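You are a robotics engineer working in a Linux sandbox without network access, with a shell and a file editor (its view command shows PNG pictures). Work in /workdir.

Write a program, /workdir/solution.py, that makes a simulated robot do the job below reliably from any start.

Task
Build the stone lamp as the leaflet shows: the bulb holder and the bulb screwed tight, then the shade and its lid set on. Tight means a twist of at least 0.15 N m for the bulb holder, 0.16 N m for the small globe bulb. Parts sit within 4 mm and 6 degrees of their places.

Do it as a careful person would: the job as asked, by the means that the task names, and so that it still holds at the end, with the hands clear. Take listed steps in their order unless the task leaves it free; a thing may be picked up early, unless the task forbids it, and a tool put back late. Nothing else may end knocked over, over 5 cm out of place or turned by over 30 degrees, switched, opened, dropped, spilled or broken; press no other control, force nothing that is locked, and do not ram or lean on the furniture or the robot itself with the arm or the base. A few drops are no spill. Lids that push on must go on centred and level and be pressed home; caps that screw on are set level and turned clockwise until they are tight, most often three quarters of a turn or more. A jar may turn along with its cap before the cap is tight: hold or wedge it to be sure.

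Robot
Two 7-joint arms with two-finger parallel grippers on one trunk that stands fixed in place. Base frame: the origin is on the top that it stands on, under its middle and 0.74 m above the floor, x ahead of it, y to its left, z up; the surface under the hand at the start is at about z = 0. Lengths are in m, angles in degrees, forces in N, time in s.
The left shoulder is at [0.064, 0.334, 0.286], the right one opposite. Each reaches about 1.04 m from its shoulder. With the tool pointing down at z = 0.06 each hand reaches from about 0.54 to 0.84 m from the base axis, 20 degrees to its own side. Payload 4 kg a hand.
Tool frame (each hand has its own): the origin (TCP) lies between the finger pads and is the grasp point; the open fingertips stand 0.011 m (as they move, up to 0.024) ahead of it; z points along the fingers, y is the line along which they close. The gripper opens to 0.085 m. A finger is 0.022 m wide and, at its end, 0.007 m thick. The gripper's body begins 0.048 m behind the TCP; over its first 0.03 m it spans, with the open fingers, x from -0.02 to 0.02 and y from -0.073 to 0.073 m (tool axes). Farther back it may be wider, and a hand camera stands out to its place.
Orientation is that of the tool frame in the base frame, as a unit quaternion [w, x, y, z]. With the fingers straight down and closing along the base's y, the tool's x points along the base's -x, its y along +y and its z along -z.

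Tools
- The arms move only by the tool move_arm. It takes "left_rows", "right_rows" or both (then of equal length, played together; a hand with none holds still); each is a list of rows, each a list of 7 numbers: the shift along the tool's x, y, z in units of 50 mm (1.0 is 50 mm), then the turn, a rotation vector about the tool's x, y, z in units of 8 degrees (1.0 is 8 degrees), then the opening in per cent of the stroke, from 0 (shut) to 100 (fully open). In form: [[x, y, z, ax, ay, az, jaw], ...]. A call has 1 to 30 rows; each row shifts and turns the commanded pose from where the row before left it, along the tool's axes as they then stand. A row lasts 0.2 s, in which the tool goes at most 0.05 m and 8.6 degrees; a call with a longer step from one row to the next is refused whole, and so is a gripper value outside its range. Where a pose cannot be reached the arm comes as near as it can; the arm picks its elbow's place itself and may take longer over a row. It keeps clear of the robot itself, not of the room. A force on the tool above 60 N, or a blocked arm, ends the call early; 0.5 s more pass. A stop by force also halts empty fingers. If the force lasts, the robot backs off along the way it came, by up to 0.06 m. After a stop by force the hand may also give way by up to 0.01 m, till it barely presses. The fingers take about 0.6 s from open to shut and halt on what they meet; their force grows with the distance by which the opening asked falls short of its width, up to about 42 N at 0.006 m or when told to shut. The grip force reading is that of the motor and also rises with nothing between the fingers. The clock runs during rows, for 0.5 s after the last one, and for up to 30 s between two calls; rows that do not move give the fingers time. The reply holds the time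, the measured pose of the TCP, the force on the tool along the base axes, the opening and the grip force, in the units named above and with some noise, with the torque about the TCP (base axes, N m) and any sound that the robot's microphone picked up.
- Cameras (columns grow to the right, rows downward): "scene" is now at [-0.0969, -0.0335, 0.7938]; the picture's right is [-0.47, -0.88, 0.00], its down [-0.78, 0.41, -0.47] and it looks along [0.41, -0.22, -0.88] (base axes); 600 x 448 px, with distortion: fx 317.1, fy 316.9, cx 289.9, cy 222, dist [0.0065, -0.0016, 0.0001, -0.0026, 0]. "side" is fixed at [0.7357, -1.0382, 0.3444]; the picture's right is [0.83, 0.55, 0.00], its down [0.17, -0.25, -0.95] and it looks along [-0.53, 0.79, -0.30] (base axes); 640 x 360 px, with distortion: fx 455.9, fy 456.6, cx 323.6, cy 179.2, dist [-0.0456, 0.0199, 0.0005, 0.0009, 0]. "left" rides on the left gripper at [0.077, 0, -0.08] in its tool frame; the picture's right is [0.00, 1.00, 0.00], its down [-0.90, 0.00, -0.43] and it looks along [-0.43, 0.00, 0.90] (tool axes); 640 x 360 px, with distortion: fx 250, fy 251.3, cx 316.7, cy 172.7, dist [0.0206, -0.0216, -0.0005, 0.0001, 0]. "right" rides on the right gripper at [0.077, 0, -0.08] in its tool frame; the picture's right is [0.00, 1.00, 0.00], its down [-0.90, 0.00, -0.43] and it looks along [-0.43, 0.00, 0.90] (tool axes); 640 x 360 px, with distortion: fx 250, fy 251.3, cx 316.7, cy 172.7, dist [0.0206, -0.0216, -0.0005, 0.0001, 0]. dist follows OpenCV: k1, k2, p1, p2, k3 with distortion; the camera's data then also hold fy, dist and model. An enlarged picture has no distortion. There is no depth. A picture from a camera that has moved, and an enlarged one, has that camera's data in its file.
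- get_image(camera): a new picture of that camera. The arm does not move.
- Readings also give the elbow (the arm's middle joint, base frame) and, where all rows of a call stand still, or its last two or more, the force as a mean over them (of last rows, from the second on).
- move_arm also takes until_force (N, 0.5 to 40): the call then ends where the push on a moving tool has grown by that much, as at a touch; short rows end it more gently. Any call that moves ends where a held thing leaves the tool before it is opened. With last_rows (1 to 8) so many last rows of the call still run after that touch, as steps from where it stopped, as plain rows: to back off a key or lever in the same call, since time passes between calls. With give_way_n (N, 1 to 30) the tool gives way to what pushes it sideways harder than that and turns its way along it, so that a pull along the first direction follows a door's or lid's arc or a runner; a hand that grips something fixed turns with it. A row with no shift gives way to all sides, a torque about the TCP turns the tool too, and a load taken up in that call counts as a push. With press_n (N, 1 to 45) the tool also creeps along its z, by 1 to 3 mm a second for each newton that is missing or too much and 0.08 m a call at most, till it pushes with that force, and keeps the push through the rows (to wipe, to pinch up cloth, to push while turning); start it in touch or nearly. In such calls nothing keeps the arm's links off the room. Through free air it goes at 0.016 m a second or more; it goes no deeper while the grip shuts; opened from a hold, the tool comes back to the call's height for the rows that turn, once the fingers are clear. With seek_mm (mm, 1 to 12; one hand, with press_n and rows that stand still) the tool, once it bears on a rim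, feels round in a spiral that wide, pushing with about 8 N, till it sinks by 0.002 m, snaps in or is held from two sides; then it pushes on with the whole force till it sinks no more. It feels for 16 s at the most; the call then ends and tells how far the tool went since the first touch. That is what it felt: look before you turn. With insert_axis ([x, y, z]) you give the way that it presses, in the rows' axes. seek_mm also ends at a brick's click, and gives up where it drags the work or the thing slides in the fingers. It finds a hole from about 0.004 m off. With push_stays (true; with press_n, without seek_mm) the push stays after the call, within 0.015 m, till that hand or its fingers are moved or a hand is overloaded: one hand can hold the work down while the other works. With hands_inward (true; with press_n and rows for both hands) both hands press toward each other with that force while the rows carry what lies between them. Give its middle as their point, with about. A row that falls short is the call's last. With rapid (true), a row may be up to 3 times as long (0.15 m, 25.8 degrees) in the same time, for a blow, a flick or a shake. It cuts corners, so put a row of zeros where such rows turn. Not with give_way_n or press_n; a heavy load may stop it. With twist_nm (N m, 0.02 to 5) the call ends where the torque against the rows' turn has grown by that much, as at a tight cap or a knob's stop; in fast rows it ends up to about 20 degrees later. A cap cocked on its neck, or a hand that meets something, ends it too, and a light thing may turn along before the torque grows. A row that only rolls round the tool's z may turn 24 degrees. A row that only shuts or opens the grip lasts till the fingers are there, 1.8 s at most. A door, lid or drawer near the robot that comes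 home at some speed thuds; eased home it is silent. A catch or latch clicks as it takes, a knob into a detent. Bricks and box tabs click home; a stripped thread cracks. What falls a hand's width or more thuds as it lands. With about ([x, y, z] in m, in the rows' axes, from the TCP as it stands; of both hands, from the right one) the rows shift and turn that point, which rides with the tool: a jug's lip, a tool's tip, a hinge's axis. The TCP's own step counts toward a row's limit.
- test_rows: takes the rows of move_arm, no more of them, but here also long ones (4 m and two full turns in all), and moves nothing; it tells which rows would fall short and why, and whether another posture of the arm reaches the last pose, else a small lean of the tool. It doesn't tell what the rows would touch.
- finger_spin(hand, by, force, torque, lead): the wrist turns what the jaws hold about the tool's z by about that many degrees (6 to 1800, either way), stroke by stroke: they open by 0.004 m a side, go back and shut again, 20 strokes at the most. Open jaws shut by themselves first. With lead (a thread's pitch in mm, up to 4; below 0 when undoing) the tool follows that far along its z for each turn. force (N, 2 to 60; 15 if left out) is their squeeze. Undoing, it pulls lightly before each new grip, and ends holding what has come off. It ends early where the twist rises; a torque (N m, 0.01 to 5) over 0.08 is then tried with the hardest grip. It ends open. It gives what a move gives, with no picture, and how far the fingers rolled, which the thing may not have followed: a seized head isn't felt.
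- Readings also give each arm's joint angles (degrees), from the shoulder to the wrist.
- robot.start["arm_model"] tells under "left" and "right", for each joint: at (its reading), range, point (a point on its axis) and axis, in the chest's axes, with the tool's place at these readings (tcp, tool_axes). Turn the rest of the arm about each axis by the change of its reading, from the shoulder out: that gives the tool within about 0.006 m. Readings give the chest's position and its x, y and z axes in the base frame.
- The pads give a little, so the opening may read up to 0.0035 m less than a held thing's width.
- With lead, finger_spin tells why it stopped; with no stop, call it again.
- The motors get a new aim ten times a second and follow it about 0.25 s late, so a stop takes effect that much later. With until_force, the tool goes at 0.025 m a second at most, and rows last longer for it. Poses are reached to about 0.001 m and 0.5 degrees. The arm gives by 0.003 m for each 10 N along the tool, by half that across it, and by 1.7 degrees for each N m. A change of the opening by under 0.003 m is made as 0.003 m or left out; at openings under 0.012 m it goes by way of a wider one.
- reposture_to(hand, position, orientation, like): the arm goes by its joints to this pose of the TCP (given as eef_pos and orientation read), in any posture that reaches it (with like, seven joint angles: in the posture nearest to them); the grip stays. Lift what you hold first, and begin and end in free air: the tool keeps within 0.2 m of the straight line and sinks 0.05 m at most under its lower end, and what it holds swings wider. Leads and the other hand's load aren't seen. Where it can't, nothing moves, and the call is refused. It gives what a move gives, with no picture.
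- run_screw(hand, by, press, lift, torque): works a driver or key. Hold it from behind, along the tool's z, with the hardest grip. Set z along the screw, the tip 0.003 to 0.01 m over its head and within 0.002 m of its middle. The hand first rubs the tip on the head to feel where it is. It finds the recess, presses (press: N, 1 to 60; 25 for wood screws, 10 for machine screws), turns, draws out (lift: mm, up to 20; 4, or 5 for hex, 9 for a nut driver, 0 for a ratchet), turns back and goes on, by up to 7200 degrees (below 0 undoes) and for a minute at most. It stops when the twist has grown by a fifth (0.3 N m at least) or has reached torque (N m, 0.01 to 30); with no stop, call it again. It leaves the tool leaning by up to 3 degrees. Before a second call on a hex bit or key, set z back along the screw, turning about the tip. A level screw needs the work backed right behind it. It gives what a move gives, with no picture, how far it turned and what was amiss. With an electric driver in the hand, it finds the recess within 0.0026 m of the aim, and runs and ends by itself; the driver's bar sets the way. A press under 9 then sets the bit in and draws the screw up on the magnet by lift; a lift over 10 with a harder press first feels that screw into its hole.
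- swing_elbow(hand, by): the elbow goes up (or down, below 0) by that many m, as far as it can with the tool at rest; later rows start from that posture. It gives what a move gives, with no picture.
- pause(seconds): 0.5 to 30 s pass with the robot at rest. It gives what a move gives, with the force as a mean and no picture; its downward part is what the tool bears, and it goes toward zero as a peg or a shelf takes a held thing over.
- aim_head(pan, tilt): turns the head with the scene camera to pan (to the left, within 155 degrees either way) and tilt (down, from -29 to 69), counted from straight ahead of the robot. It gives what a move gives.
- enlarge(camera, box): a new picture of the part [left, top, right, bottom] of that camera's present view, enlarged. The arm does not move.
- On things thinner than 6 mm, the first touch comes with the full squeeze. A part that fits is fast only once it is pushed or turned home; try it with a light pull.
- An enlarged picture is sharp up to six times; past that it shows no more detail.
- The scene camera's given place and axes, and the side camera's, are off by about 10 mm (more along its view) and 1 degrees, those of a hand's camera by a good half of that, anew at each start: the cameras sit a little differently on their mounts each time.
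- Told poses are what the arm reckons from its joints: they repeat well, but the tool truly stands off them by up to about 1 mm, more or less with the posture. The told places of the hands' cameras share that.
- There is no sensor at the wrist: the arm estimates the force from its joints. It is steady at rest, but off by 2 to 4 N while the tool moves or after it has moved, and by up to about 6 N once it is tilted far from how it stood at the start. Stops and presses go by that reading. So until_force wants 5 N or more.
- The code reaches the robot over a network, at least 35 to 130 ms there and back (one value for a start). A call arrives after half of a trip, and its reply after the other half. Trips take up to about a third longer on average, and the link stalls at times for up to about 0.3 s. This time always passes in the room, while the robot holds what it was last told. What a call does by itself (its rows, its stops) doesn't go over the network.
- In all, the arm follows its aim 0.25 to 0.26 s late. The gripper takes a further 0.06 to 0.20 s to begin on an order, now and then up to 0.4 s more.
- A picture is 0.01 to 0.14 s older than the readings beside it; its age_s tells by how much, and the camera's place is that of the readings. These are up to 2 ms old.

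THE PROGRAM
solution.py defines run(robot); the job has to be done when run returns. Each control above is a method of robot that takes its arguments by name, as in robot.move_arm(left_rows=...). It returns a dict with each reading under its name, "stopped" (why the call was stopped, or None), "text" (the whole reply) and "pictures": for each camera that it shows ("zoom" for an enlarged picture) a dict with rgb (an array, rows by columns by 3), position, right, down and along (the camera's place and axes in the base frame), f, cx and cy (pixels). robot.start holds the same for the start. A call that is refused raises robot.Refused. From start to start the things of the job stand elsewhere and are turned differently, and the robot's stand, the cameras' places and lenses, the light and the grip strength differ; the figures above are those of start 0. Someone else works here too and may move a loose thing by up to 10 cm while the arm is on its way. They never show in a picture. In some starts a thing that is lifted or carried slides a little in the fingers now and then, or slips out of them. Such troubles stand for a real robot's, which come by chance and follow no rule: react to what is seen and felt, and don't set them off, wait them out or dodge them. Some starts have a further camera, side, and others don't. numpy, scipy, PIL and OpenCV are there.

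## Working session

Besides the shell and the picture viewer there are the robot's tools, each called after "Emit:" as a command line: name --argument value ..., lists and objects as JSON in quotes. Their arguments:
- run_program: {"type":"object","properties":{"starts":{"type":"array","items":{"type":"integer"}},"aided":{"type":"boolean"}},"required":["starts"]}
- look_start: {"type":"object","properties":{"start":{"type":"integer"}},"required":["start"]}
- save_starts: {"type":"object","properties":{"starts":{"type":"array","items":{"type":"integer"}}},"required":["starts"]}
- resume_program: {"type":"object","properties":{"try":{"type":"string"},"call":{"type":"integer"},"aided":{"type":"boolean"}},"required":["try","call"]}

Start 0 reads:
t: 0.0
left_eef_pos: [0.4511, -0.0885, 0.2926]
left_orientation: [0.0, 0.0, 1.0, -0.001]
left_contact_force: [0.0, 0.0, 0.0]
left_torque: [0.0, 0.0, 0.0]
left_opening: 0.0853
left_gripper_force: 0.0
left_joint angles: [42.6, 38.4, -9.5, 54.7, 5.8, 87.2, 129.7]
left_elbow: [0.2558, 0.1581, 0.616]
right_eef_pos: [0.4739, -0.5842, 0.2631]
right_orientation: [0.0, -0.002, 1.0, 0.0]
right_contact_force: [0.0, 0.0, 0.0]
right_torque: [0.0, 0.0, 0.0]
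right_opening: 0.0853
right_gripper_force: 0.0
right_joint angles: [-14.5, 27.1, 27.3, 81.6, -12.6, 74.2, -137.2]
right_elbow: [0.247, -0.3851, 0.6591]
chest position: [-0.0002, 0.0, 0.2858]
chest axes: [[1.0, 0.0004, 0.0], [-0.0004, 1.0, 0.0], [0.0, 0.0, 1.0]]
head pan, tilt: [-28.0, 62.0]
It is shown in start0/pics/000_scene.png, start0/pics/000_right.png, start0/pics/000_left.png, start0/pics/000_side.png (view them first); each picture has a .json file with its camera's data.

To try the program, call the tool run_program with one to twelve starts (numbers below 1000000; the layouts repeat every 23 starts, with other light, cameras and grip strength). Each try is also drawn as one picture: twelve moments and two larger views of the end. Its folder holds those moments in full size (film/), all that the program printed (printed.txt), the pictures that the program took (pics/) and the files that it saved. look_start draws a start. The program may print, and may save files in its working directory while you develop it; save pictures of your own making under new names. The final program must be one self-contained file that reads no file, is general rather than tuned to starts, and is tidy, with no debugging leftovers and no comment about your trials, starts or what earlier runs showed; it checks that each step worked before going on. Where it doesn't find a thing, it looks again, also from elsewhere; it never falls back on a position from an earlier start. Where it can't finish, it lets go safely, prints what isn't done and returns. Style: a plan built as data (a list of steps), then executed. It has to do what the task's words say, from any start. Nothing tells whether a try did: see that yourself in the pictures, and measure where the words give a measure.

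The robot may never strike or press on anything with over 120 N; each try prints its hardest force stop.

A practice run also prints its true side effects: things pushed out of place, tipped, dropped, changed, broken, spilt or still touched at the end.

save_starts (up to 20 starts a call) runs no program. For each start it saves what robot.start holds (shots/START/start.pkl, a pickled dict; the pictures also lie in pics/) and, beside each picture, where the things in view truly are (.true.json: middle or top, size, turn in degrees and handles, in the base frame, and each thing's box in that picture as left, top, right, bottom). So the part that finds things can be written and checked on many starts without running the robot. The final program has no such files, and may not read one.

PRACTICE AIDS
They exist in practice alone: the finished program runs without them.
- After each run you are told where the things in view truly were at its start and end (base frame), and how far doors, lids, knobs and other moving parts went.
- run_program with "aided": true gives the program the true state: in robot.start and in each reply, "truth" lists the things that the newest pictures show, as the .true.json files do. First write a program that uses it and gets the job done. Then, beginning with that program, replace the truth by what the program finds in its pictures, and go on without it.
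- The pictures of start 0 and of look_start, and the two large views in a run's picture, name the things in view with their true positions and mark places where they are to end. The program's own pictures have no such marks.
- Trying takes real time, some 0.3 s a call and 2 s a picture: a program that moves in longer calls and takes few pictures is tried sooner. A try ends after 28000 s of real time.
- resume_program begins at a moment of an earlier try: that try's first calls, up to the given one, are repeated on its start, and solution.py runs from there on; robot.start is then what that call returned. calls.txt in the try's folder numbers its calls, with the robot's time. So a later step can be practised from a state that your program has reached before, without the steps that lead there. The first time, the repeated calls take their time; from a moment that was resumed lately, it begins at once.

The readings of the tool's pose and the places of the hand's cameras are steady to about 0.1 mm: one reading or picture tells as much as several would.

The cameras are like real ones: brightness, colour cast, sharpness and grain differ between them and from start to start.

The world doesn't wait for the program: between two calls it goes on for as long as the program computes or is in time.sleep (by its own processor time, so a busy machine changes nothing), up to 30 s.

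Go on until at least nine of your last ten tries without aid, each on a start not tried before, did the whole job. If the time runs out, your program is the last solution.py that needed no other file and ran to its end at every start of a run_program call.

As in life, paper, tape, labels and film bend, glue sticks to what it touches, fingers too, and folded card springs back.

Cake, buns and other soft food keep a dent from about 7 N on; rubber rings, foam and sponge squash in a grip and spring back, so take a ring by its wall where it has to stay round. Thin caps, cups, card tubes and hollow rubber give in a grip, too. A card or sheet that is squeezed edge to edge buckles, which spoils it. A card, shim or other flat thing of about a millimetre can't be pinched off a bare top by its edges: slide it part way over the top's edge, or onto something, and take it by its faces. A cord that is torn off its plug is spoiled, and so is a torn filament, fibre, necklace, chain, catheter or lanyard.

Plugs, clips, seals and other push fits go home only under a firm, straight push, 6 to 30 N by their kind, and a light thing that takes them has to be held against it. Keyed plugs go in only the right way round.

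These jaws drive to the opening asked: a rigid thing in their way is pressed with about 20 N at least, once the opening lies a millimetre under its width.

```bash
cd /workdir; ls -laR . | head -50; cat start0/pics/*.json
```

```text
.:
total 16
drwxr-xr-x  4 agent agent 4096 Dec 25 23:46 .
drwxr-xr-x 22 root  root  4096 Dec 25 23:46 ..
drwxr-xr-x  2 agent agent 4096 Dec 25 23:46 pics
drwxr-xr-x  3 agent agent 4096 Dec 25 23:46 start0

./pics:
total 8
drwxr-xr-x 2 agent agent 4096 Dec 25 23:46 .
drwxr-xr-x 4 agent agent 4096 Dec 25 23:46 ..

./start0:
total 12
drwxr-xr-x 3 agent agent 4096 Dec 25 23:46 .
drwxr-xr-x 4 agent agent 4096 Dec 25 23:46 ..
drwxr-xr-x 2 agent agent 4096 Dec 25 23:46 pics

./start0/pics:
total 1424
drwxr-xr-x 2 agent agent   4096 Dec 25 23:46 .
drwxr-xr-x 3 agent agent   4096 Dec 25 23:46 ..
-rw-r--r-- 1 agent agent    275 Jan  1  1970 000_left.json
-rw-r--r-- 1 agent agent 348516 Jan  1  1970 000_left.png
-rw-r--r-- 1 agent agent    274 Jan  1  1970 000_right.json
-rw-r--r-- 1 agent agent 296001 Jan  1  1970 000_right.png
-rw-r--r-- 1 agent agent    275 Jan  1  1970 000_scene.json
-rw-r--r-- 1 agent agent 449037 Jan  1  1970 000_scene.png
-rw-r--r-- 1 agent agent    275 Jan  1  1970 000_side.json
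-rw-r--r-- 1 agent agent 328930 Jan  1  1970 000_side.png
{"position": [0.3737, -0.0878, 0.3719], "right": [-0.0003, 1.0, -0.0011], "down": [0.902, 0.0008, 0.4317], "along": [0.4317, -0.0009, -0.902], "f": 250.0, "cx": 316.7, "cy": 172.7, "fy": 251.3, "dist": [0.0206, -0.0216, -0.0005, 0.0001, 0], "model": "radial", "age_s": 0.028}{"position": [0.3966, -0.5847, 0.3426], "right": [-0.0026, 1.0, 0.0008], "down": [0.9018, 0.002, 0.4321], "along": [0.4321, 0.0018, -0.9018], "f": 250.0, "cx": 316.7, "cy": 172.7, "fy": 251.3, "dist": [0.0206, -0.0216, -0.0005, 0.0001, 0], "model": "radial", "age_s": 0.033}{"position": [-0.0969, -0.0335, 0.7938], "right": [-0.4688, -0.8833, 0.0], "down": [-0.78, 0.4139, -0.4694], "along": [0.4146, -0.22, -0.883], "f": 317.1, "cx": 289.9, "cy": 222.0, "fy": 316.9, "dist": [0.0065, -0.0016, 0.0001, -0.0026, 0], "model": "radial", "age_s": 0.031}{"position": [0.7357, -1.0382, 0.3444], "right": [0.833, 0.5532, 0.0], "down": [0.1671, -0.2517, -0.9533], "along": [-0.5273, 0.7941, -0.3021], "f": 455.9, "cx": 323.6, "cy": 179.2, "fy": 456.6, "dist": [-0.0456, 0.0199, 0.0005, 0.0009, 0], "model": "radial", "age_s": 0.042}
```

View /workdir/start0/pics/000_scene.png

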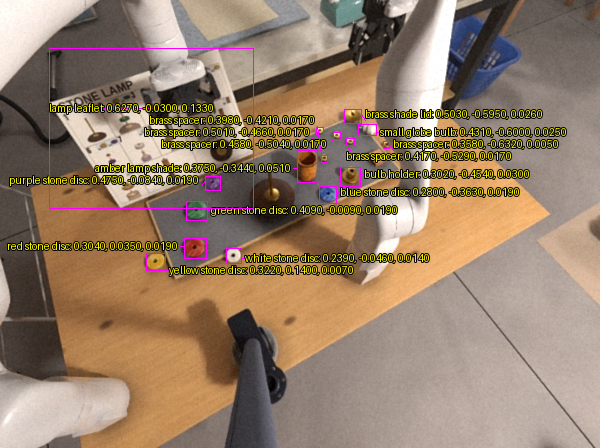

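View /workdir/start0/pics/000_right.png

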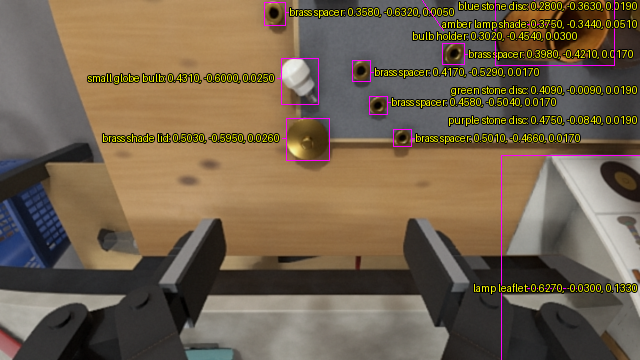

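View /workdir/start0/pics/000_left.png

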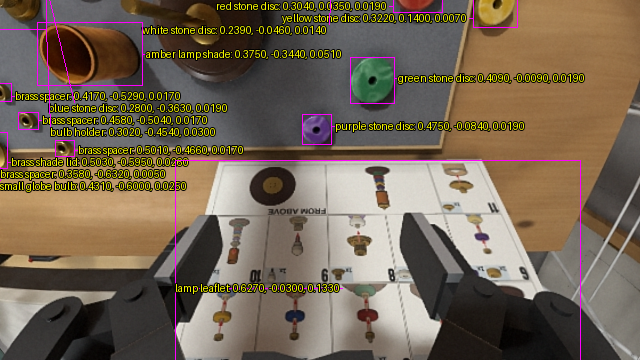

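View /workdir/start0/pics/000_side.png

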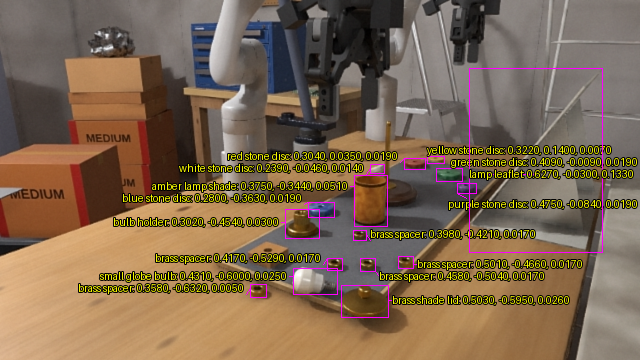

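Emit:
save_starts --starts '[0,1,2,3,4,5,6,7,8,9,10,11,12,13,14,15,16,17,18,19]'

```text
shots/0: start.pkl, pics/000_scene.true.json, pics/000_right.true.json, pics/000_left.true.json, pics/000_side.true.json
shots/1: start.pkl, pics/000_scene.true.json, pics/000_right.true.json, pics/000_left.true.json, pics/000_side.true.json
shots/2: start.pkl, pics/000_scene.true.json, pics/000_right.true.json, pics/000_left.true.json, pics/000_side.true.json
shots/3: start.pkl, pics/000_scene.true.json, pics/000_right.true.json, pics/000_left.true.json, pics/000_side.true.json
shots/4: start.pkl, pics/000_scene.true.json, pics/000_right.true.json, pics/000_left.true.json, pics/000_side.true.json
shots/5: start.pkl, pics/000_scene.true.json, pics/000_right.true.json, pics/000_left.true.json, pics/000_side.true.json
shots/6: start.pkl, pics/000_scene.true.json, pics/000_right.true.json, pics/000_left.true.json, pics/000_side.true.json
shots/7: start.pkl, pics/000_scene.true.json, pics/000_right.true.json, pics/000_left.true.json, pics/000_side.true.json
shots/8: start.pkl, pics/000_scene.true.json, pics/000_right.true.json, pics/000_left.true.json, pics/000_side.true.json
shots/9: start.pkl, pics/000_scene.true.json, pics/000_right.true.json, pics/000_left.true.json, pics/000_side.true.json
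shots/10: start.pkl, pics/000_scene.true.json, pics/000_right.true.json, pics/000_left.true.json, pics/000_side.true.json
shots/11: start.pkl, pics/000_scene.true.json, pics/000_right.true.json, pics/000_left.true.json, pics/000_side.true.json
shots/12: start.pkl, pics/000_scene.true.json, pics/000_right.true.json, pics/000_left.true.json, pics/000_side.true.json
shots/13: start.pkl, pics/000_scene.true.json, pics/000_right.true.json, pics/000_left.true.json, pics/000_side.true.json
shots/14: start.pkl, pics/000_scene.true.json, pics/000_right.true.json, pics/000_left.true.json, pics/000_side.true.json
shots/15: start.pkl, pics/000_scene.true.json, pics/000_right.true.json, pics/000_left.true.json, pics/000_side.true.json
shots/16: start.pkl, pics/000_scene.true.json, pics/000_right.true.json, pics/000_left.true.json, pics/000_side.true.json
shots/17: start.pkl, pics/000_scene.true.json, pics/000_right.true.json, pics/000_left.true.json, pics/000_side.true.json
shots/18: start.pkl, pics/000_scene.true.json, pics/000_right.true.json, pics/000_left.true.json, pics/000_side.true.json
shots/19: start.pkl, pics/000_scene.true.json, pics/000_right.true.json, pics/000_left.true.json, pics/000_side.true.json
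```

```bash
cd /workdir; ls -R shots | head -40; nproc; free -g; python3 -c "import cv2, scipy, numpy, sys; print(cv2.__version__, scipy.__version__, numpy.__version__, sys.version)"; pip list 2>/dev/null
```

```text
shots:
0
1
10
11
12
13
14
15
16
17
18
19
2
3
4
5
6
7
8
9

shots/0:
pics
start.pkl

shots/0/pics:
000_left.json
000_left.png
000_left.true.json
000_right.json
000_right.png
000_right.true.json
000_scene.json
000_scene.png
000_scene.true.json
000_side.json
000_side.png
000_side.true.json

2
               total        used        free      shared  buff/cache   available
Mem:               3           0           3           0           0           3
Swap:              0           0           0
4.12.0 1.16.1 2.3.5 3.13.15 (main, Aug  5 2026, 12:25:43) [GCC 15.3.0]
```

```bash
cd /workdir; cat shots/0/pics/000_scene.true.json; echo; python3 -c "
import pickle
d=pickle.load(open('shots/0/start.pkl','rb'))
for k,v in d.items():
    if k=='pictures':
        for c,p in v.items(): print(c,{kk:(vv if kk!='rgb' else vv.shape) for kk,vv in p.items()})
    else: print(k,repr(v))
"
```

```text
{"time_s": 0.0, "things": [{"name": "green stone disc", "centre": [0.409, -0.009, 0.019], "size": [0.058, 0.058, 0.013], "yaw": -180.0, "tilt": 0, "foot_top_z": [0.012, 0.025], "box": [186, 201, 207, 220]}, {"name": "brass spacer", "centre": [0.458, -0.504, 0.017], "size": [0.022, 0.022, 0.009], "yaw": -87.0, "tilt": 0, "foot_top_z": [0.012, 0.021], "box": [333, 132, 340, 139]}, {"name": "red stone disc", "centre": [0.304, 0.035, 0.019], "size": [0.054, 0.054, 0.013], "yaw": -160.0, "tilt": 0, "foot_top_z": [0.012, 0.025], "box": [184, 238, 206, 258]}, {"name": "brass spacer", "centre": [0.417, -0.529, 0.017], "size": [0.022, 0.022, 0.009], "yaw": 83.0, "tilt": 0, "foot_top_z":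 [0.012, 0.021], "box": [346, 138, 354, 145]}, {"name": "blue stone disc", "centre": [0.28, -0.363, 0.019], "size": [0.05, 0.05, 0.013], "yaw": -167.0, "tilt": 0, "foot_top_z": [0.012, 0.025], "box": [319, 186, 336, 203]}, {"name": "brass spacer", "centre": [0.501, -0.466, 0.017], "size": [0.022, 0.022, 0.009], "yaw": -122.0, "tilt": 0, "foot_top_z": [0.012, 0.021], "box": [316, 127, 323, 135]}, {"name": "yellow stone disc", "centre": [0.322, 0.14, 0.007], "size": [0.046, 0.046, 0.013], "yaw": -10.0, "tilt": 0, "foot_top_z": [0.0, 0.013], "box": [146, 253, 165, 270]}, {"name": "brass spacer", "centre": [0.398, -0.421, 0.017], "size": [0.022, 0.022, 0.009], "yaw": 121.0, "tilt": 0, "foot_top_z": [0.012, 0.021], "box": [321, 155, 327, 162]}, {"name": "purple stone disc", "centre": [0.475, -0.084, 0.019], "size": [0.042, 0.042, 0.013], "yaw": -130.0, "tilt": 0, "foot_top_z": [0.012, 0.025], "box": [205, 176, 220, 190]}, {"name": "brass spacer", "centre": [0.358, -0.632, 0.005], "size": [0.022, 0.022, 0.009], "yaw": 119.0, "tilt": 0, "foot_top_z": [0.0, 0.009], "box": [383, 141, 389, 148]}, {"name": "white stone disc", "centre": [0.239, -0.046, 0.014], "size": [0.038, 0.038, 0.013], "yaw": 131.0, "tilt": 25, "foot_top_z": [-0.003, 0.031], "box": [226, 248, 241, 263]}, {"name": "amber lamp shade", "centre": [0.375, -0.344, 0.051], "size": [0.058, 0.058, 0.078], "yaw": 177.0, "tilt": 0, "foot_top_z": [0.012, 0.09], "box": [297, 150, 317, 182]}, {"name": "brass shade lid", "centre": [0.503, -0.595, 0.026], "size": [0.058, 0.058, 0.028], "yaw": -30.0, "tilt": 0, "foot_top_z": [0.012, 0.04], "box": [344, 109, 361, 123]}, {"name": "bulb holder", "centre": [0.302, -0.454, 0.03], "size": [0.059, 0.059, 0.036], "yaw": 170.0, "tilt": 0, "foot_top_z": [0.012, 0.048], "box": [340, 167,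 360, 186]}, {"name": "small globe bulb", "centre": [0.431, -0.6, 0.025], "size": [0.033, 0.033, 0.058], "yaw": -3.0, "tilt": 75, "foot_top_z": [-0.001, 0.051], "box": [358, 124, 376, 135]}, {"name": "lamp leaflet", "centre": [0.627, -0.03, 0.133], "size": [0.42, 0.193, 0.265], "yaw": -90.0, "tilt": 0, "foot_top_z": [0.0, 0.265], "box": [49, 48, 253, 208]}]}
stopped None
text 't: 0.0\nleft_eef_pos: [0.4511, -0.0885, 0.2926]\nleft_orientation: [0.0, 0.0, 1.0, -0.001]\nleft_contact_force: [0.0, 0.0, 0.0]\nleft_torque: [0.0, 0.0, 0.0]\nleft_opening: 0.0853\nleft_gripper_force: 0.0\nleft_joint angles: [42.6, 38.4, -9.5, 54.7, 5.8, 87.2, 129.7]\nleft_elbow: [0.2558, 0.1581, 0.616]\nright_eef_pos: [0.4739, -0.5842, 0.2631]\nright_orientation: [0.0, -0.002, 1.0, 0.0]\nright_contact_force: [0.0, 0.0, 0.0]\nright_torque: [0.0, 0.0, 0.0]\nright_opening: 0.0853\nright_gripper_force: 0.0\nright_joint angles: [-14.5, 27.1, 27.3, 81.6, -12.6, 74.2, -137.2]\nright_elbow: [0.247, -0.3851, 0.6591]\nchest position: [-0.0002, 0.0, 0.2858]\nchest axes: [[1.0, 0.0004, 0.0], [-0.0004, 1.0, 0.0], [0.0, 0.0, 1.0]]\nhead pan, tilt: [-28.0, 62.0]'
t 0.0
left_eef_pos [0.4511, -0.0885, 0.2926]
left_orientation [0.0, 0.0, 1.0, -0.001]
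left_contact_force [0.0, 0.0, 0.0]
left_torque [0.0, 0.0, 0.0]
left_opening 0.0853
left_gripper_force 0.0
left_joint angles [42.6, 38.4, -9.5, 54.7, 5.8, 87.2, 129.7]
left_elbow [0.2558, 0.1581, 0.616]
right_eef_pos [0.4739, -0.5842, 0.2631]
right_orientation [0.0, -0.002, 1.0, 0.0]
right_contact_force [0.0, 0.0, 0.0]
right_torque [0.0, 0.0, 0.0]
right_opening 0.0853
right_gripper_force 0.0
right_joint angles [-14.5, 27.1, 27.3, 81.6, -12.6, 74.2, -137.2]
right_elbow [0.247, -0.3851, 0.6591]
chest position [-0.0002, 0.0, 0.2858]
chest axes [[1.0, 0.0004, 0.0], [-0.0004, 1.0, 0.0], [0.0, 0.0, 1.0]]
head pan, tilt [-28.0, 62.0]
scene {'position': array([-0.0969, -0.0335,  0.7938]), 'right': array([-0.4688, -0.8833,  0.    ]), 'down': array([-0.78  ,  0.4139, -0.4694]), 'along': array([ 0.4146, -0.22  , -0.883 ]), 'f': 317.1, 'cx': 289.9, 'cy': 222.0, 'fy': 316.9, 'dist': array([ 0.0065, -0.0016,  0.0001, -0.0026,  0.    ]), 'model': 'radial', 'age_s': 0.031, 'rgb': (448, 600, 3)}
right {'position': array([ 0.3966, -0.5847,  0.3426]), 'right': array([-2.6e-03,  1.0e+00,  8.0e-04]), 'down': array([0.9018, 0.002 , 0.4321]), 'along': array([ 0.4321,  0.0018, -0.9018]), 'f': 250.0, 'cx': 316.7, 'cy': 172.7, 'fy': 251.3, 'dist': array([ 0.0206, -0.0216, -0.0005,  0.0001,  0.    ]), 'model': 'radial', 'age_s': 0.033, 'rgb': (360, 640, 3)}
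left {'position': array([ 0.3737, -0.0878,  0.3719]), 'right': array([-3.0e-04,  1.0e+00, -1.1e-03]), 'down': array([9.020e-01, 8.000e-04, 4.317e-01]), 'along': array([ 4.317e-01, -9.000e-04, -9.020e-01]), 'f': 250.0, 'cx': 316.7, 'cy': 172.7, 'fy': 251.3, 'dist': array([ 0.0206, -0.0216, -0.0005,  0.0001,  0.    ]), 'model': 'radial', 'age_s': 0.028, 'rgb': (360, 640, 3)}
side {'position': array([ 0.7357, -1.0382,  0.3444]), 'right': array([0.833 , 0.5532, 0.    ]), 'down': array([ 0.1671, -0.2517, -0.9533]), 'along': array([-0.5273,  0.7941, -0.3021]), 'f': 455.9, 'cx': 323.6, 'cy': 179.2, 'fy': 456.6, 'dist': array([-0.0456,  0.0199,  0.0005,  0.0009,  0.    ]), 'model': 'radial', 'age_s': 0.042, 'rgb': (360, 640, 3)}
arm_model {'left': {'at': [42.59, 38.42, -9.48, 54.66, 5.83, 87.24, 129.67], 'range': [[-175.0, 175.0], [-126.0, 126.0], [-175.0, 175.0], [2.0, 145.0], [-175.0, 175.0], [-117.0, 117.0], [-175.0, 175.0]], 'point': [[0.06, 0.33, -0.1283], [0.0636, 0.334, 0.0], [0.1642, 0.2502, 0.1649], [0.2556, 0.1576, 0.3304], [0.3836, -0.0067, 0.3213], [0.4511, -0.0882, 0.3163], [0.451, -0.0886, 0.1489]], 'axis': [[0.0, 0.0, -1.0], [0.6768, 0.7362, 0.0], [0.4574, -0.4205, 0.7835], [0.7625, 0.6388, -0.1023], [0.6378, -0.7688, -0.0467], [0.7696, 0.6385, -0.0008], [0.0003, -0.0016, -1.0]], 'slides': [False, False, False, False, False, False, False], 'tcp': [0.451, -0.0888, 0.0068], 'tool_axes': [[-1.0, -0.0001, -0.0003], [-0.0001, 1.0, -0.0016], [0.0003, -0.0016, -1.0]]}, 'right': {'at': [-14.52, 27.11, 27.26, 81.63, -12.56, 74.25, -137.22], 'range': [[-175.0, 175.0], [-126.0, 126.0], [-175.0, 175.0], [2.0, 145.0], [-175.0, 175.0], [-117.0, 117.0], [-175.0, 175.0]], 'point': [[0.06, -0.33, -0.1283], [0.0587, -0.3352, 0.0], [0.1498, -0.3654, 0.1873], [0.2466, -0.3846, 0.3733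], [0.3982, -0.5156, 0.3154], [0.4733, -0.5845, 0.2867], [0.4735, -0.5843, 0.1192]], 'axis': [[0.0, 0.0, 1.0], [0.2508, 0.968, 0.0], [-0.4411, 0.1143, -0.8902], [0.6176, 0.7583, -0.2087], [-0.7084, 0.6517, 0.2712], [0.6772, 0.7358, 0.0007], [-0.0006, -0.0003, 1.0]], 'slides': [False, False, False, False, False, False, False], 'tcp': [0.4736, -0.5843, -0.0228], 'tool_axes': [[-1.0, -0.0027, -0.0006], [-0.0027, 1.0, 0.0003], [0.0006, 0.0003, -1.0]]}}
```

```bash
cd /workdir; mkdir -p tmp; python3 -c "
import cv2,numpy as np
for g in range(3):
    ims=[cv2.imread(f'shots/{i}/pics/000_scene.png') for i in range(g*6,g*6+6)]
    ims=[cv2.resize(i,(600,448)) for i in ims]
    cv2.imwrite(f'tmp/m{g}.png',np.vstack([np.hstack(ims[:3]),np.hstack(ims[3:])]))
"
```

```text
(no output)
```

View /workdir/tmp/m0.png

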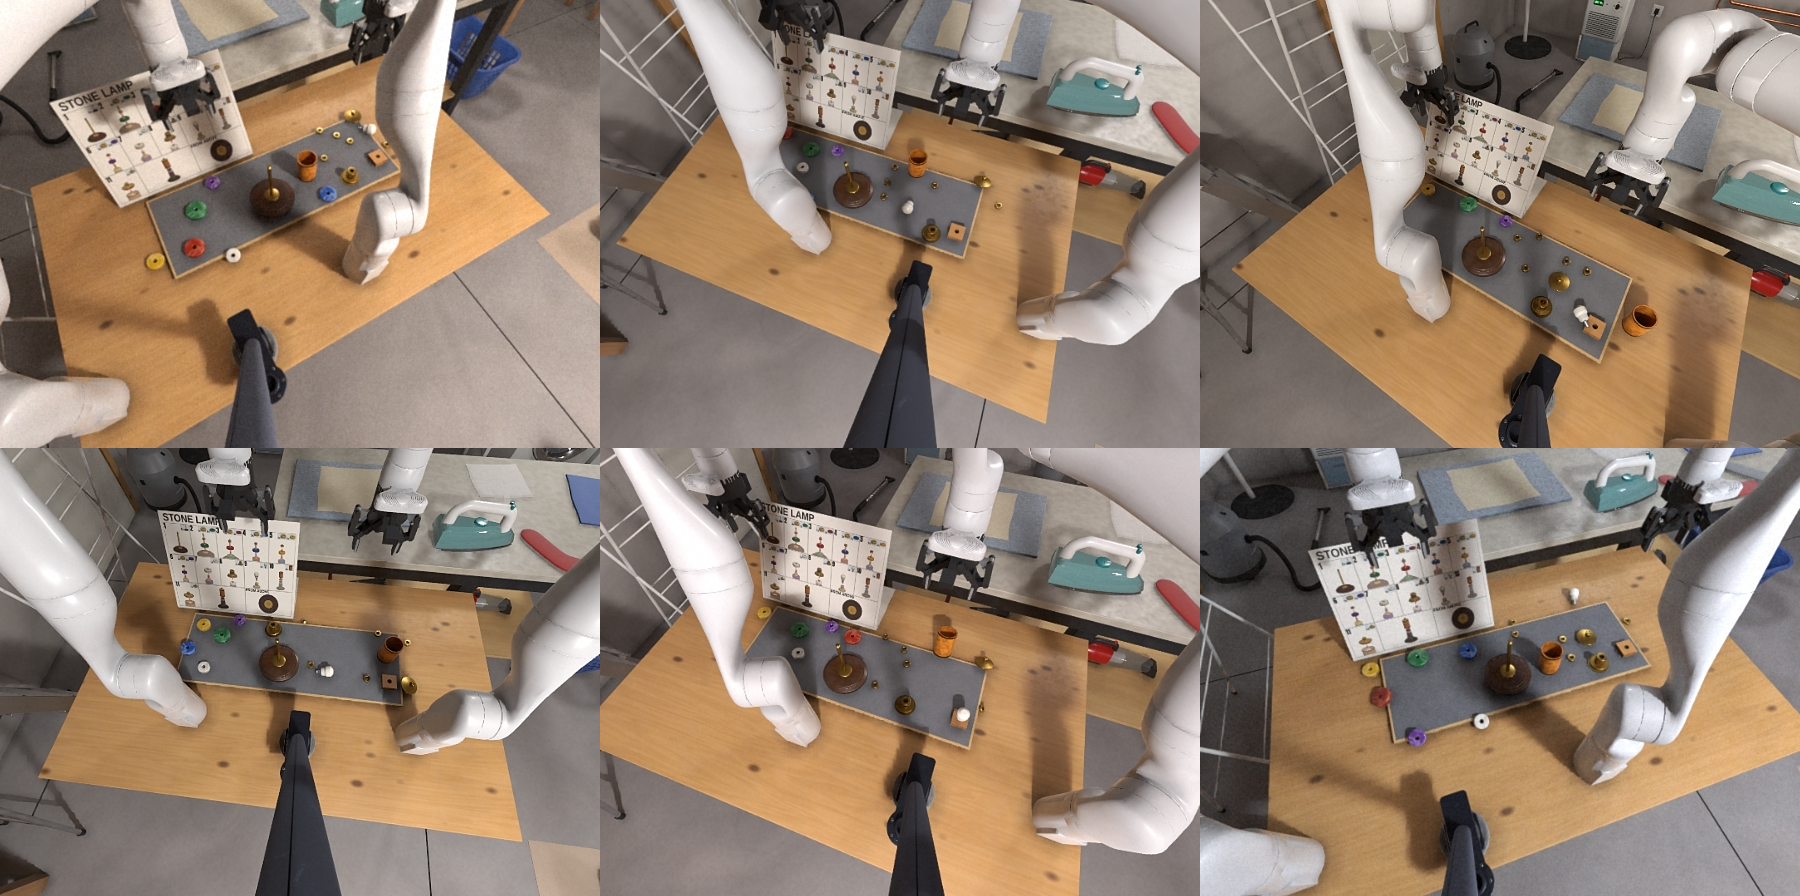

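View /workdir/tmp/m1.png

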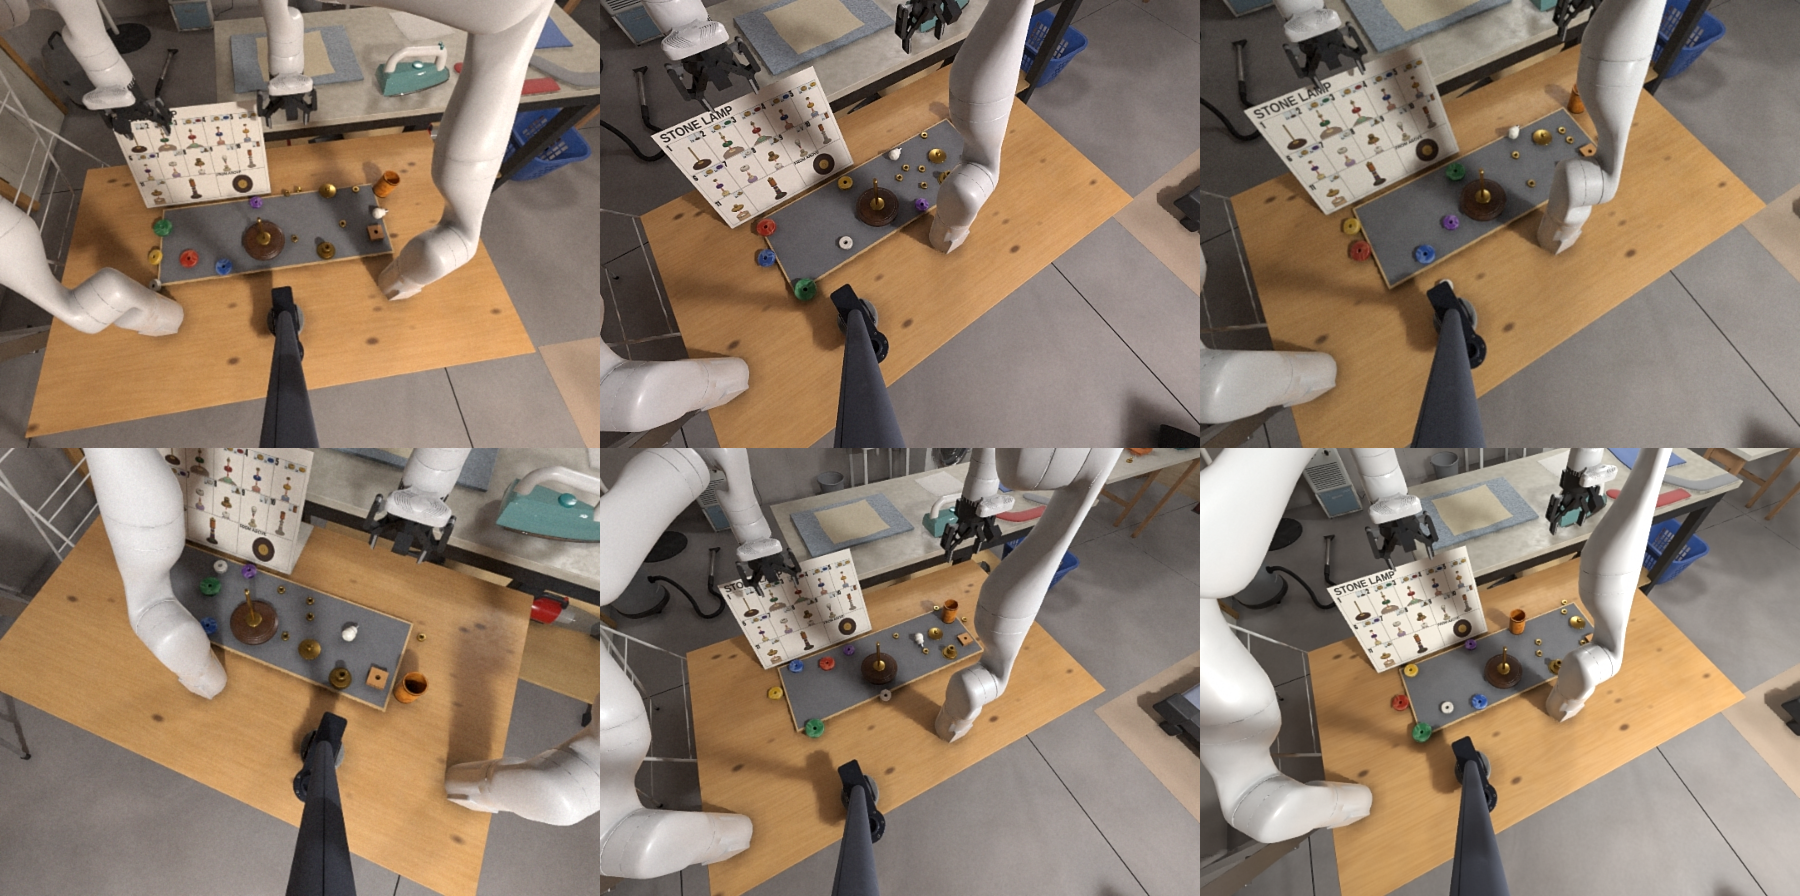

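Emit:
save_starts --starts '[20,21,22,23,24,25,26,27]'

```text
shots/20: start.pkl, pics/000_scene.true.json, pics/000_right.true.json, pics/000_left.true.json, pics/000_side.true.json
shots/21: start.pkl, pics/000_scene.true.json, pics/000_right.true.json, pics/000_left.true.json, pics/000_side.true.json
shots/22: start.pkl, pics/000_scene.true.json, pics/000_right.true.json, pics/000_left.true.json, pics/000_side.true.json
shots/23: start.pkl, pics/000_scene.true.json, pics/000_right.true.json, pics/000_left.true.json, pics/000_side.true.json
shots/24: start.pkl, pics/000_scene.true.json, pics/000_right.true.json, pics/000_left.true.json, pics/000_side.true.json
shots/25: start.pkl, pics/000_scene.true.json, pics/000_right.true.json, pics/000_left.true.json, pics/000_side.true.json
shots/26: start.pkl, pics/000_scene.true.json, pics/000_right.true.json, pics/000_left.true.json, pics/000_side.true.json
shots/27: start.pkl, pics/000_scene.true.json, pics/000_right.true.json, pics/000_left.true.json, pics/000_side.true.json
```

```bash
cd /workdir; cat > tmp/lst.py <<'E'
import json,glob,pickle,sys
for s in map(int,sys.argv[1:]):
    seen={}
    for f in sorted(glob.glob(f'shots/{s}/pics/*.true.json')):
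        for t in json.load(open(f))['things']:
            seen[(t['name'],tuple(t['centre']))]=t
    d=pickle.load(open(f'shots/{s}/start.pkl','rb'))
    print('==',s,'L',d['left_eef_pos'],'R',d['right_eef_pos'],d['head pan, tilt'],d['chest position'],list(d['pictures']))
    print('   '+'; '.join(f"{t['name'].replace(' stone disc','').replace('brass ','').replace('small globe ','').replace('amber lamp ','')} {t['centre'][0]:.2f},{t['centre'][1]:.2f},{t['centre'][2]:.3f}"+(f" T{t['tilt']}" if t['tilt'] else '')+(f" Y{t['yaw']}" if 'leaf' in t['name'] else '') for k,t in sorted(seen.items())))
E
python3 tmp/lst.py $(seq 0 19)
```

```text
== 0 L [0.4511, -0.0885, 0.2926] R [0.4739, -0.5842, 0.2631] [-28.0, 62.0] [-0.0002, 0.0, 0.2858] ['scene', 'right', 'left', 'side']
   shade 0.38,-0.34,0.051; blue 0.28,-0.36,0.019; shade lid 0.50,-0.59,0.026; spacer 0.36,-0.63,0.005; spacer 0.40,-0.42,0.017; spacer 0.42,-0.53,0.017; spacer 0.46,-0.50,0.017; spacer 0.50,-0.47,0.017; bulb holder 0.30,-0.45,0.030; green 0.41,-0.01,0.019; lamp leaflet 0.63,-0.03,0.133 Y-90.0; purple 0.47,-0.08,0.019; red 0.30,0.04,0.019; bulb 0.43,-0.60,0.025 T75; white 0.24,-0.05,0.014 T25; yellow 0.32,0.14,0.007
== 1 L [0.4321, 0.4543, 0.3378] R [0.3748, 0.0295, 0.308] [20.5, 67.5] [0.0, 0.0001, 0.2857] ['scene', 'right', 'left', 'side']
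   shade 0.39,0.12,0.051; blue 0.16,0.41,0.019; shade lid 0.43,-0.10,0.021 T20; spacer 0.26,0.18,0.017; spacer 0.31,0.19,0.017; spacer 0.35,0.04,0.017; spacer 0.36,-0.17,0.005; spacer 0.38,0.19,0.017; bulb holder 0.19,0.01,0.030; green 0.34,0.48,0.019; lamp leaflet 0.53,0.46,0.133 Y-90.0; purple 0.37,0.40,0.019; red 0.37,0.60,0.019; bulb 0.25,0.10,0.025 T75; white 0.26,0.48,0.019; yellow 0.16,0.49,0.019
== 2 L [0.4169, 0.5389, 0.2936] R [0.3752, 0.0302, 0.3116] [32.4, 55.9] [-0.0001, -0.0, 0.2858] ['scene', 'right', 'left', 'side']
   shade 0.29,-0.15,0.039; blue 0.16,0.46,0.019; shade lid 0.29,0.06,0.026; spacer 0.28,0.16,0.017; spacer 0.35,0.23,0.017; spacer 0.36,0.01,0.017; spacer 0.36,0.07,0.017; spacer 0.39,0.18,0.017; bulb holder 0.20,0.07,0.030; green 0.38,0.43,0.019; lamp leaflet 0.53,0.47,0.133 Y-90.0; purple 0.39,0.29,0.019; red 0.23,0.64,0.013 T14; bulb 0.23,-0.03,0.031 T98; white 0.14,0.57,0.015 T28; yellow 0.36,0.58,0.019
== 3 L [0.4238, 0.1782, 0.3569] R [0.4397, -0.1348, 0.322] [7.1, 67.1] [-0.0002, -0.0, 0.2859] ['scene', 'right', 'left', 'side']
   shade 0.32,-0.26,0.051; blue 0.26,0.39,0.019; shade lid 0.22,-0.33,0.020 T17; spacer 0.23,-0.20,0.017; spacer 0.25,-0.02,0.017; spacer 0.38,-0.34,0.005; spacer 0.40,-0.23,0.017; spacer 0.42,0.02,0.011 T43; bulb holder 0.37,0.12,0.030; green 0.33,0.29,0.019; lamp leaflet 0.53,0.27,0.133 Y-90.0; purple 0.39,0.24,0.019; red 0.17,0.42,0.014 T18; bulb 0.23,-0.06,0.025 T75; white 0.20,0.32,0.019; yellow 0.36,0.36,0.019
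== 4 L [0.4379, 0.6117, 0.273] R [0.3714, 0.0589, 0.3228] [19.0, 61.4] [0.0001, 0.0001, 0.2857] ['scene', 'right', 'left', 'side']
   shade 0.43,0.04,0.046 T17; blue 0.15,0.46,0.019; shade lid 0.42,-0.09,0.022 T22; spacer 0.24,0.19,0.017; spacer 0.27,-0.12,0.011 T48; spacer 0.34,0.13,0.017; spacer 0.38,0.15,0.017; spacer 0.41,0.22,0.017; bulb holder 0.21,0.09,0.030; green 0.34,0.48,0.019; lamp leaflet 0.53,0.47,0.133 Y-90.0; purple 0.39,0.40,0.019; red 0.37,0.32,0.019; bulb 0.22,-0.07,0.044; white 0.26,0.45,0.019; yellow 0.37,0.64,0.007
== 5 L [0.4592, -0.0259, 0.3677] R [0.4246, -0.6212, 0.285] [-17.6, 57.8] [0.0001, -0.0001, 0.2858] ['scene', 'right', 'left', 'side']
   shade 0.34,-0.33,0.051; blue 0.45,-0.14,0.019; shade lid 0.39,-0.48,0.026; spacer 0.34,-0.41,0.017; spacer 0.41,-0.41,0.017; spacer 0.42,-0.63,0.005; spacer 0.47,-0.28,0.017; spacer 0.52,-0.30,0.005; bulb holder 0.30,-0.47,0.030; green 0.47,0.01,0.019; lamp leaflet 0.63,-0.03,0.133 Y-90.0; purple 0.24,0.05,0.017 T32; red 0.38,0.12,0.016 T20; bulb 0.56,-0.52,0.014 T75; white 0.24,-0.11,0.014 T24; yellow 0.48,0.14,0.007
== 6 L [0.4659, 0.2797, 0.2913] R [0.4538, -0.073, 0.2897] [-7.4, 63.9] [-0.0001, 0.0, 0.2859] ['scene', 'right', 'left', 'side']
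   shade 0.38,-0.39,0.045 T14; blue 0.18,0.16,0.019; shade lid 0.40,-0.20,0.026; spacer 0.24,-0.06,0.017; spacer 0.27,-0.22,0.017; spacer 0.39,-0.29,0.017; spacer 0.41,-0.06,0.017; spacer 0.42,-0.10,0.011 T90; bulb holder 0.19,-0.15,0.030; green 0.34,0.35,0.019; lamp leaflet 0.52,0.20,0.133 Y-90.0; purple 0.39,0.05,0.019; red 0.22,0.27,0.019; bulb 0.28,-0.35,0.025 T75; white 0.15,0.36,0.016 T32; yellow 0.24,0.37,0.015 T23
== 7 L [0.459, -0.0239, 0.3677] R [0.4143, -0.4703, 0.3411] [-33.6, 65.6] [0.0, 0.0001, 0.2857] ['scene', 'right', 'left', 'side']
   shade 0.38,-0.64,0.039; blue 0.28,0.13,0.013 T16; shade lid 0.29,-0.48,0.026; spacer 0.23,-0.38,0.017; spacer 0.28,-0.41,0.017; spacer 0.29,-0.33,0.017; spacer 0.31,-0.37,0.017; spacer 0.39,-0.49,0.017; bulb holder 0.20,-0.45,0.030; green 0.14,0.08,0.017 T22; lamp leaflet 0.53,-0.03,0.133 Y-90.0; purple 0.18,-0.33,0.019; red 0.37,0.09,0.019; bulb 0.38,-0.37,0.025 T75; white 0.20,-0.08,0.019; yellow 0.37,-0.18,0.019
== 8 L [0.5422, -0.0353, 0.2898] R [0.4192, -0.5909, 0.2736] [-29.2, 67.0] [0.0, -0.0, 0.2857] ['scene', 'right', 'left', 'side']
   shade 0.39,-0.65,0.039; blue 0.18,-0.01,0.019; shade lid 0.34,-0.48,0.026; spacer 0.22,-0.36,0.017; spacer 0.25,-0.64,0.005; spacer 0.29,-0.55,0.017; spacer 0.33,-0.37,0.017; spacer 0.33,-0.55,0.017; bulb holder 0.20,-0.48,0.030; green 0.36,-0.19,0.019; lamp leaflet 0.53,-0.03,0.133 Y-90.0; purple 0.23,-0.11,0.019; red 0.28,0.13,0.013 T14; bulb 0.40,-0.41,0.026 T75; white 0.09,-0.01,0.007; yellow 0.36,0.13,0.013 T17
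== 9 L [0.4231, 0.4922, 0.3618] R [0.3761, 0.0105, 0.2857] [22.1, 68.8] [-0.0, 0.0, 0.2859] ['scene', 'right', 'left', 'side']
   shade 0.22,-0.14,0.039; blue 0.19,0.40,0.019; shade lid 0.23,0.12,0.026; spacer 0.24,0.19,0.017; spacer 0.32,0.15,0.017; spacer 0.36,0.17,0.017; spacer 0.37,0.26,0.017; spacer 0.38,-0.14,0.005; bulb holder 0.19,0.02,0.030; green 0.30,0.45,0.019; lamp leaflet 0.53,0.47,0.133 Y-90.0; purple 0.39,0.37,0.019; red 0.28,0.64,0.007; bulb 0.32,0.04,0.025 T75; white 0.37,0.45,0.019; yellow 0.21,0.54,0.019
== 10 L [0.5434, -0.0097, 0.3038] R [0.3961, -0.503, 0.355] [-26.8, 59.9] [-0.0001, 0.0, 0.2858] ['scene', 'right', 'left', 'side']
   shade 0.45,-0.57,0.051; blue 0.48,0.05,0.019; shade lid 0.39,-0.48,0.026; spacer 0.34,-0.66,0.005; spacer 0.34,-0.40,0.017; spacer 0.41,-0.63,0.005; spacer 0.45,-0.34,0.017; spacer 0.51,-0.55,0.017; bulb holder 0.29,-0.48,0.030; green 0.24,0.06,0.015 T17; lamp leaflet 0.62,-0.06,0.133 Y-89.0; purple 0.47,-0.15,0.019; red 0.44,-0.06,0.019; bulb 0.39,-0.40,0.026 T75; white 0.24,-0.19,0.015 T30; yellow 0.41,0.14,0.007
== 11 L [0.4559, -0.0599, 0.3683] R [0.458, -0.5151, 0.3215] [-24.0, 63.3] [0.0001, 0.0001, 0.2858] ['scene', 'right', 'left', 'side']
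   shade 0.39,-0.34,0.051; blue 0.18,-0.10,0.019; shade lid 0.31,-0.56,0.026; spacer 0.23,-0.53,0.017; spacer 0.26,-0.36,0.017; spacer 0.30,-0.38,0.017; spacer 0.38,-0.54,0.017; spacer 0.42,-0.58,0.005; bulb holder 0.18,-0.39,0.030; green 0.16,0.10,0.019; lamp leaflet 0.53,-0.03,0.133 Y-90.0; purple 0.39,-0.15,0.019; red 0.29,0.14,0.007; bulb 0.27,-0.68,0.013 T75; white 0.20,0.00,0.019; yellow 0.38,0.07,0.019
== 12 L [0.4425, 0.4311, 0.3234] R [0.376, -0.0212, 0.2716] [14.5, 57.5] [-0.0002, 0.0, 0.2858] ['scene', 'right', 'left', 'side']
   shade 0.51,-0.21,0.046 T18; blue 0.37,0.30,0.019; shade lid 0.43,-0.03,0.026; spacer 0.35,-0.15,0.017; spacer 0.39,0.06,0.017; spacer 0.41,-0.16,0.017; spacer 0.48,-0.11,0.017; spacer 0.54,0.13,0.005 T180; bulb holder 0.30,0.07,0.030; green 0.41,0.39,0.019; lamp leaflet 0.63,0.37,0.133 Y-90.0; purple 0.47,0.27,0.019; red 0.24,0.51,0.016 T21; bulb 0.44,-0.26,0.013 T75; white 0.24,0.38,0.016 T34; yellow 0.46,0.49,0.019
== 13 L [0.4559, -0.0567, 0.3684] R [0.3921, -0.4732, 0.2972] [-22.5, 62.6] [-0.0, -0.0001, 0.2857] ['scene', 'right', 'left', 'side']
   shade 0.31,-0.63,0.046 T18; blue 0.15,-0.01,0.019; shade lid 0.36,-0.37,0.026; spacer 0.29,-0.40,0.017; spacer 0.29,-0.31,0.017; spacer 0.39,-0.52,0.017; spacer 0.40,-0.28,0.017; spacer 0.40,-0.47,0.017; bulb holder 0.21,-0.43,0.030; green 0.26,0.11,0.019; lamp leaflet 0.53,-0.03,0.133 Y-89.0; purple 0.14,-0.12,0.014 T23; red 0.17,0.12,0.016 T23; bulb 0.39,-0.57,0.026 T75; white 0.25,-0.10,0.019; yellow 0.34,0.03,0.019
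== 14 L [0.5228, 0.2939, 0.2614] R [0.4474, -0.1057, 0.2724] [6.3, 64.5] [-0.0001, -0.0, 0.2857] ['scene', 'right', 'left', 'side']
   shade 0.30,-0.24,0.051; blue 0.18,0.20,0.019; shade lid 0.23,-0.02,0.026; spacer 0.27,-0.31,0.017; spacer 0.32,-0.35,0.005; spacer 0.35,0.02,0.017; spacer 0.40,0.01,0.017; spacer 0.42,-0.09,0.005; bulb holder 0.20,-0.17,0.030; green 0.33,0.26,0.019; lamp leaflet 0.53,0.27,0.133 Y-90.0; purple 0.36,0.17,0.019; red 0.20,0.43,0.014 T16; bulb 0.37,-0.33,0.013 T75; white 0.35,0.43,0.007; yellow 0.35,0.36,0.019
== 15 L [0.4083, 0.212, 0.2954] R [0.3594, -0.112, 0.3644] [-3.9, 62.7] [-0.0001, -0.0, 0.2858] ['scene', 'right', 'left', 'side']
   shade 0.25,-0.34,0.045 T13; blue 0.23,0.24,0.019; shade lid 0.25,-0.03,0.026; spacer 0.30,-0.16,0.017; spacer 0.35,-0.17,0.017; spacer 0.40,-0.15,0.017; spacer 0.42,-0.22,0.005; spacer 0.42,-0.34,0.005; bulb holder 0.21,-0.13,0.030; green 0.36,0.28,0.019; lamp leaflet 0.53,0.27,0.133 Y-90.0; purple 0.37,0.19,0.019; red 0.30,0.39,0.019; bulb 0.40,-0.01,0.025 T75; white 0.22,0.38,0.019; yellow 0.39,0.38,0.019
== 16 L [0.4566, -0.0566, 0.3676] R [0.3962, -0.4709, 0.3198] [-28.9, 63.2] [0.0001, -0.0, 0.2857] ['scene', 'right', 'left', 'side']
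   shade 0.37,-0.48,0.051; blue 0.18,-0.10,0.019; shade lid 0.22,-0.65,0.014; spacer 0.28,-0.42,0.017; spacer 0.28,-0.55,0.017; spacer 0.32,-0.41,0.017; spacer 0.37,-0.30,0.017; spacer 0.42,-0.38,0.011 T90; bulb holder 0.19,-0.39,0.030; green 0.15,0.01,0.019; lamp leaflet 0.53,-0.01,0.133 Y-90.0; purple 0.27,0.11,0.019; red 0.17,0.10,0.019; bulb 0.27,-0.35,0.026 T75; white 0.27,0.02,0.019; yellow 0.38,0.05,0.019
== 17 L [0.4277, 0.169, 0.3405] R [0.4371, -0.143, 0.3053] [3.4, 63.0] [-0.0001, -0.0001, 0.2858] ['scene', 'right', 'left', 'side']
   shade 0.40,-0.13,0.051; blue 0.21,0.21,0.019; shade lid 0.37,-0.35,0.014; spacer 0.28,-0.17,0.017; spacer 0.28,-0.01,0.017; spacer 0.41,0.02,0.017; spacer 0.42,-0.25,0.010 T38; spacer 0.42,-0.05,0.005; bulb holder 0.18,-0.15,0.030; green 0.32,0.21,0.019; lamp leaflet 0.53,0.27,0.133 Y-91.0; purple 0.36,0.12,0.019; red 0.26,0.42,0.016 T23; bulb 0.22,-0.06,0.026 T75; white 0.22,0.33,0.019; yellow 0.34,0.40,0.019
== 18 L [0.4524, -0.0866, 0.3177] R [0.3966, -0.5733, 0.3079] [-21.7, 56.2] [-0.0001, 0.0001, 0.2859] ['scene', 'right', 'left', 'side']
   shade 0.48,-0.63,0.046 T16; blue 0.48,-0.19,0.019; shade lid 0.34,-0.35,0.026; spacer 0.33,-0.65,0.005; spacer 0.35,-0.44,0.017; spacer 0.40,-0.43,0.017; spacer 0.41,-0.32,0.017; spacer 0.42,-0.54,0.017; bulb holder 0.29,-0.45,0.030; green 0.44,-0.01,0.019; lamp leaflet 0.63,-0.01,0.133 Y-90.0; purple 0.43,-0.10,0.019; red 0.30,0.07,0.019; bulb 0.49,-0.51,0.025 T75; white 0.47,0.09,0.019; yellow 0.39,0.06,0.019
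== 19 L [0.4807, 0.4041, 0.3533] R [0.4576, -0.0482, 0.2675] [10.2, 63.2] [0.0001, 0.0002, 0.2858] ['scene', 'right', 'left', 'side']
   shade 0.43,-0.21,0.045 T15; blue 0.35,0.19,0.019; shade lid 0.28,-0.25,0.014; spacer 0.29,-0.15,0.017; spacer 0.34,-0.25,0.005; spacer 0.34,0.05,0.017; spacer 0.34,-0.19,0.017; spacer 0.39,-0.12,0.017; bulb holder 0.18,-0.06,0.030; green 0.30,0.38,0.019; lamp leaflet 0.53,0.39,0.133 Y-90.0; purple 0.33,0.30,0.019; red 0.14,0.42,0.016 T22; bulb 0.27,0.02,0.025 T75; white 0.20,0.35,0.019; yellow 0.36,0.54,0.007
```

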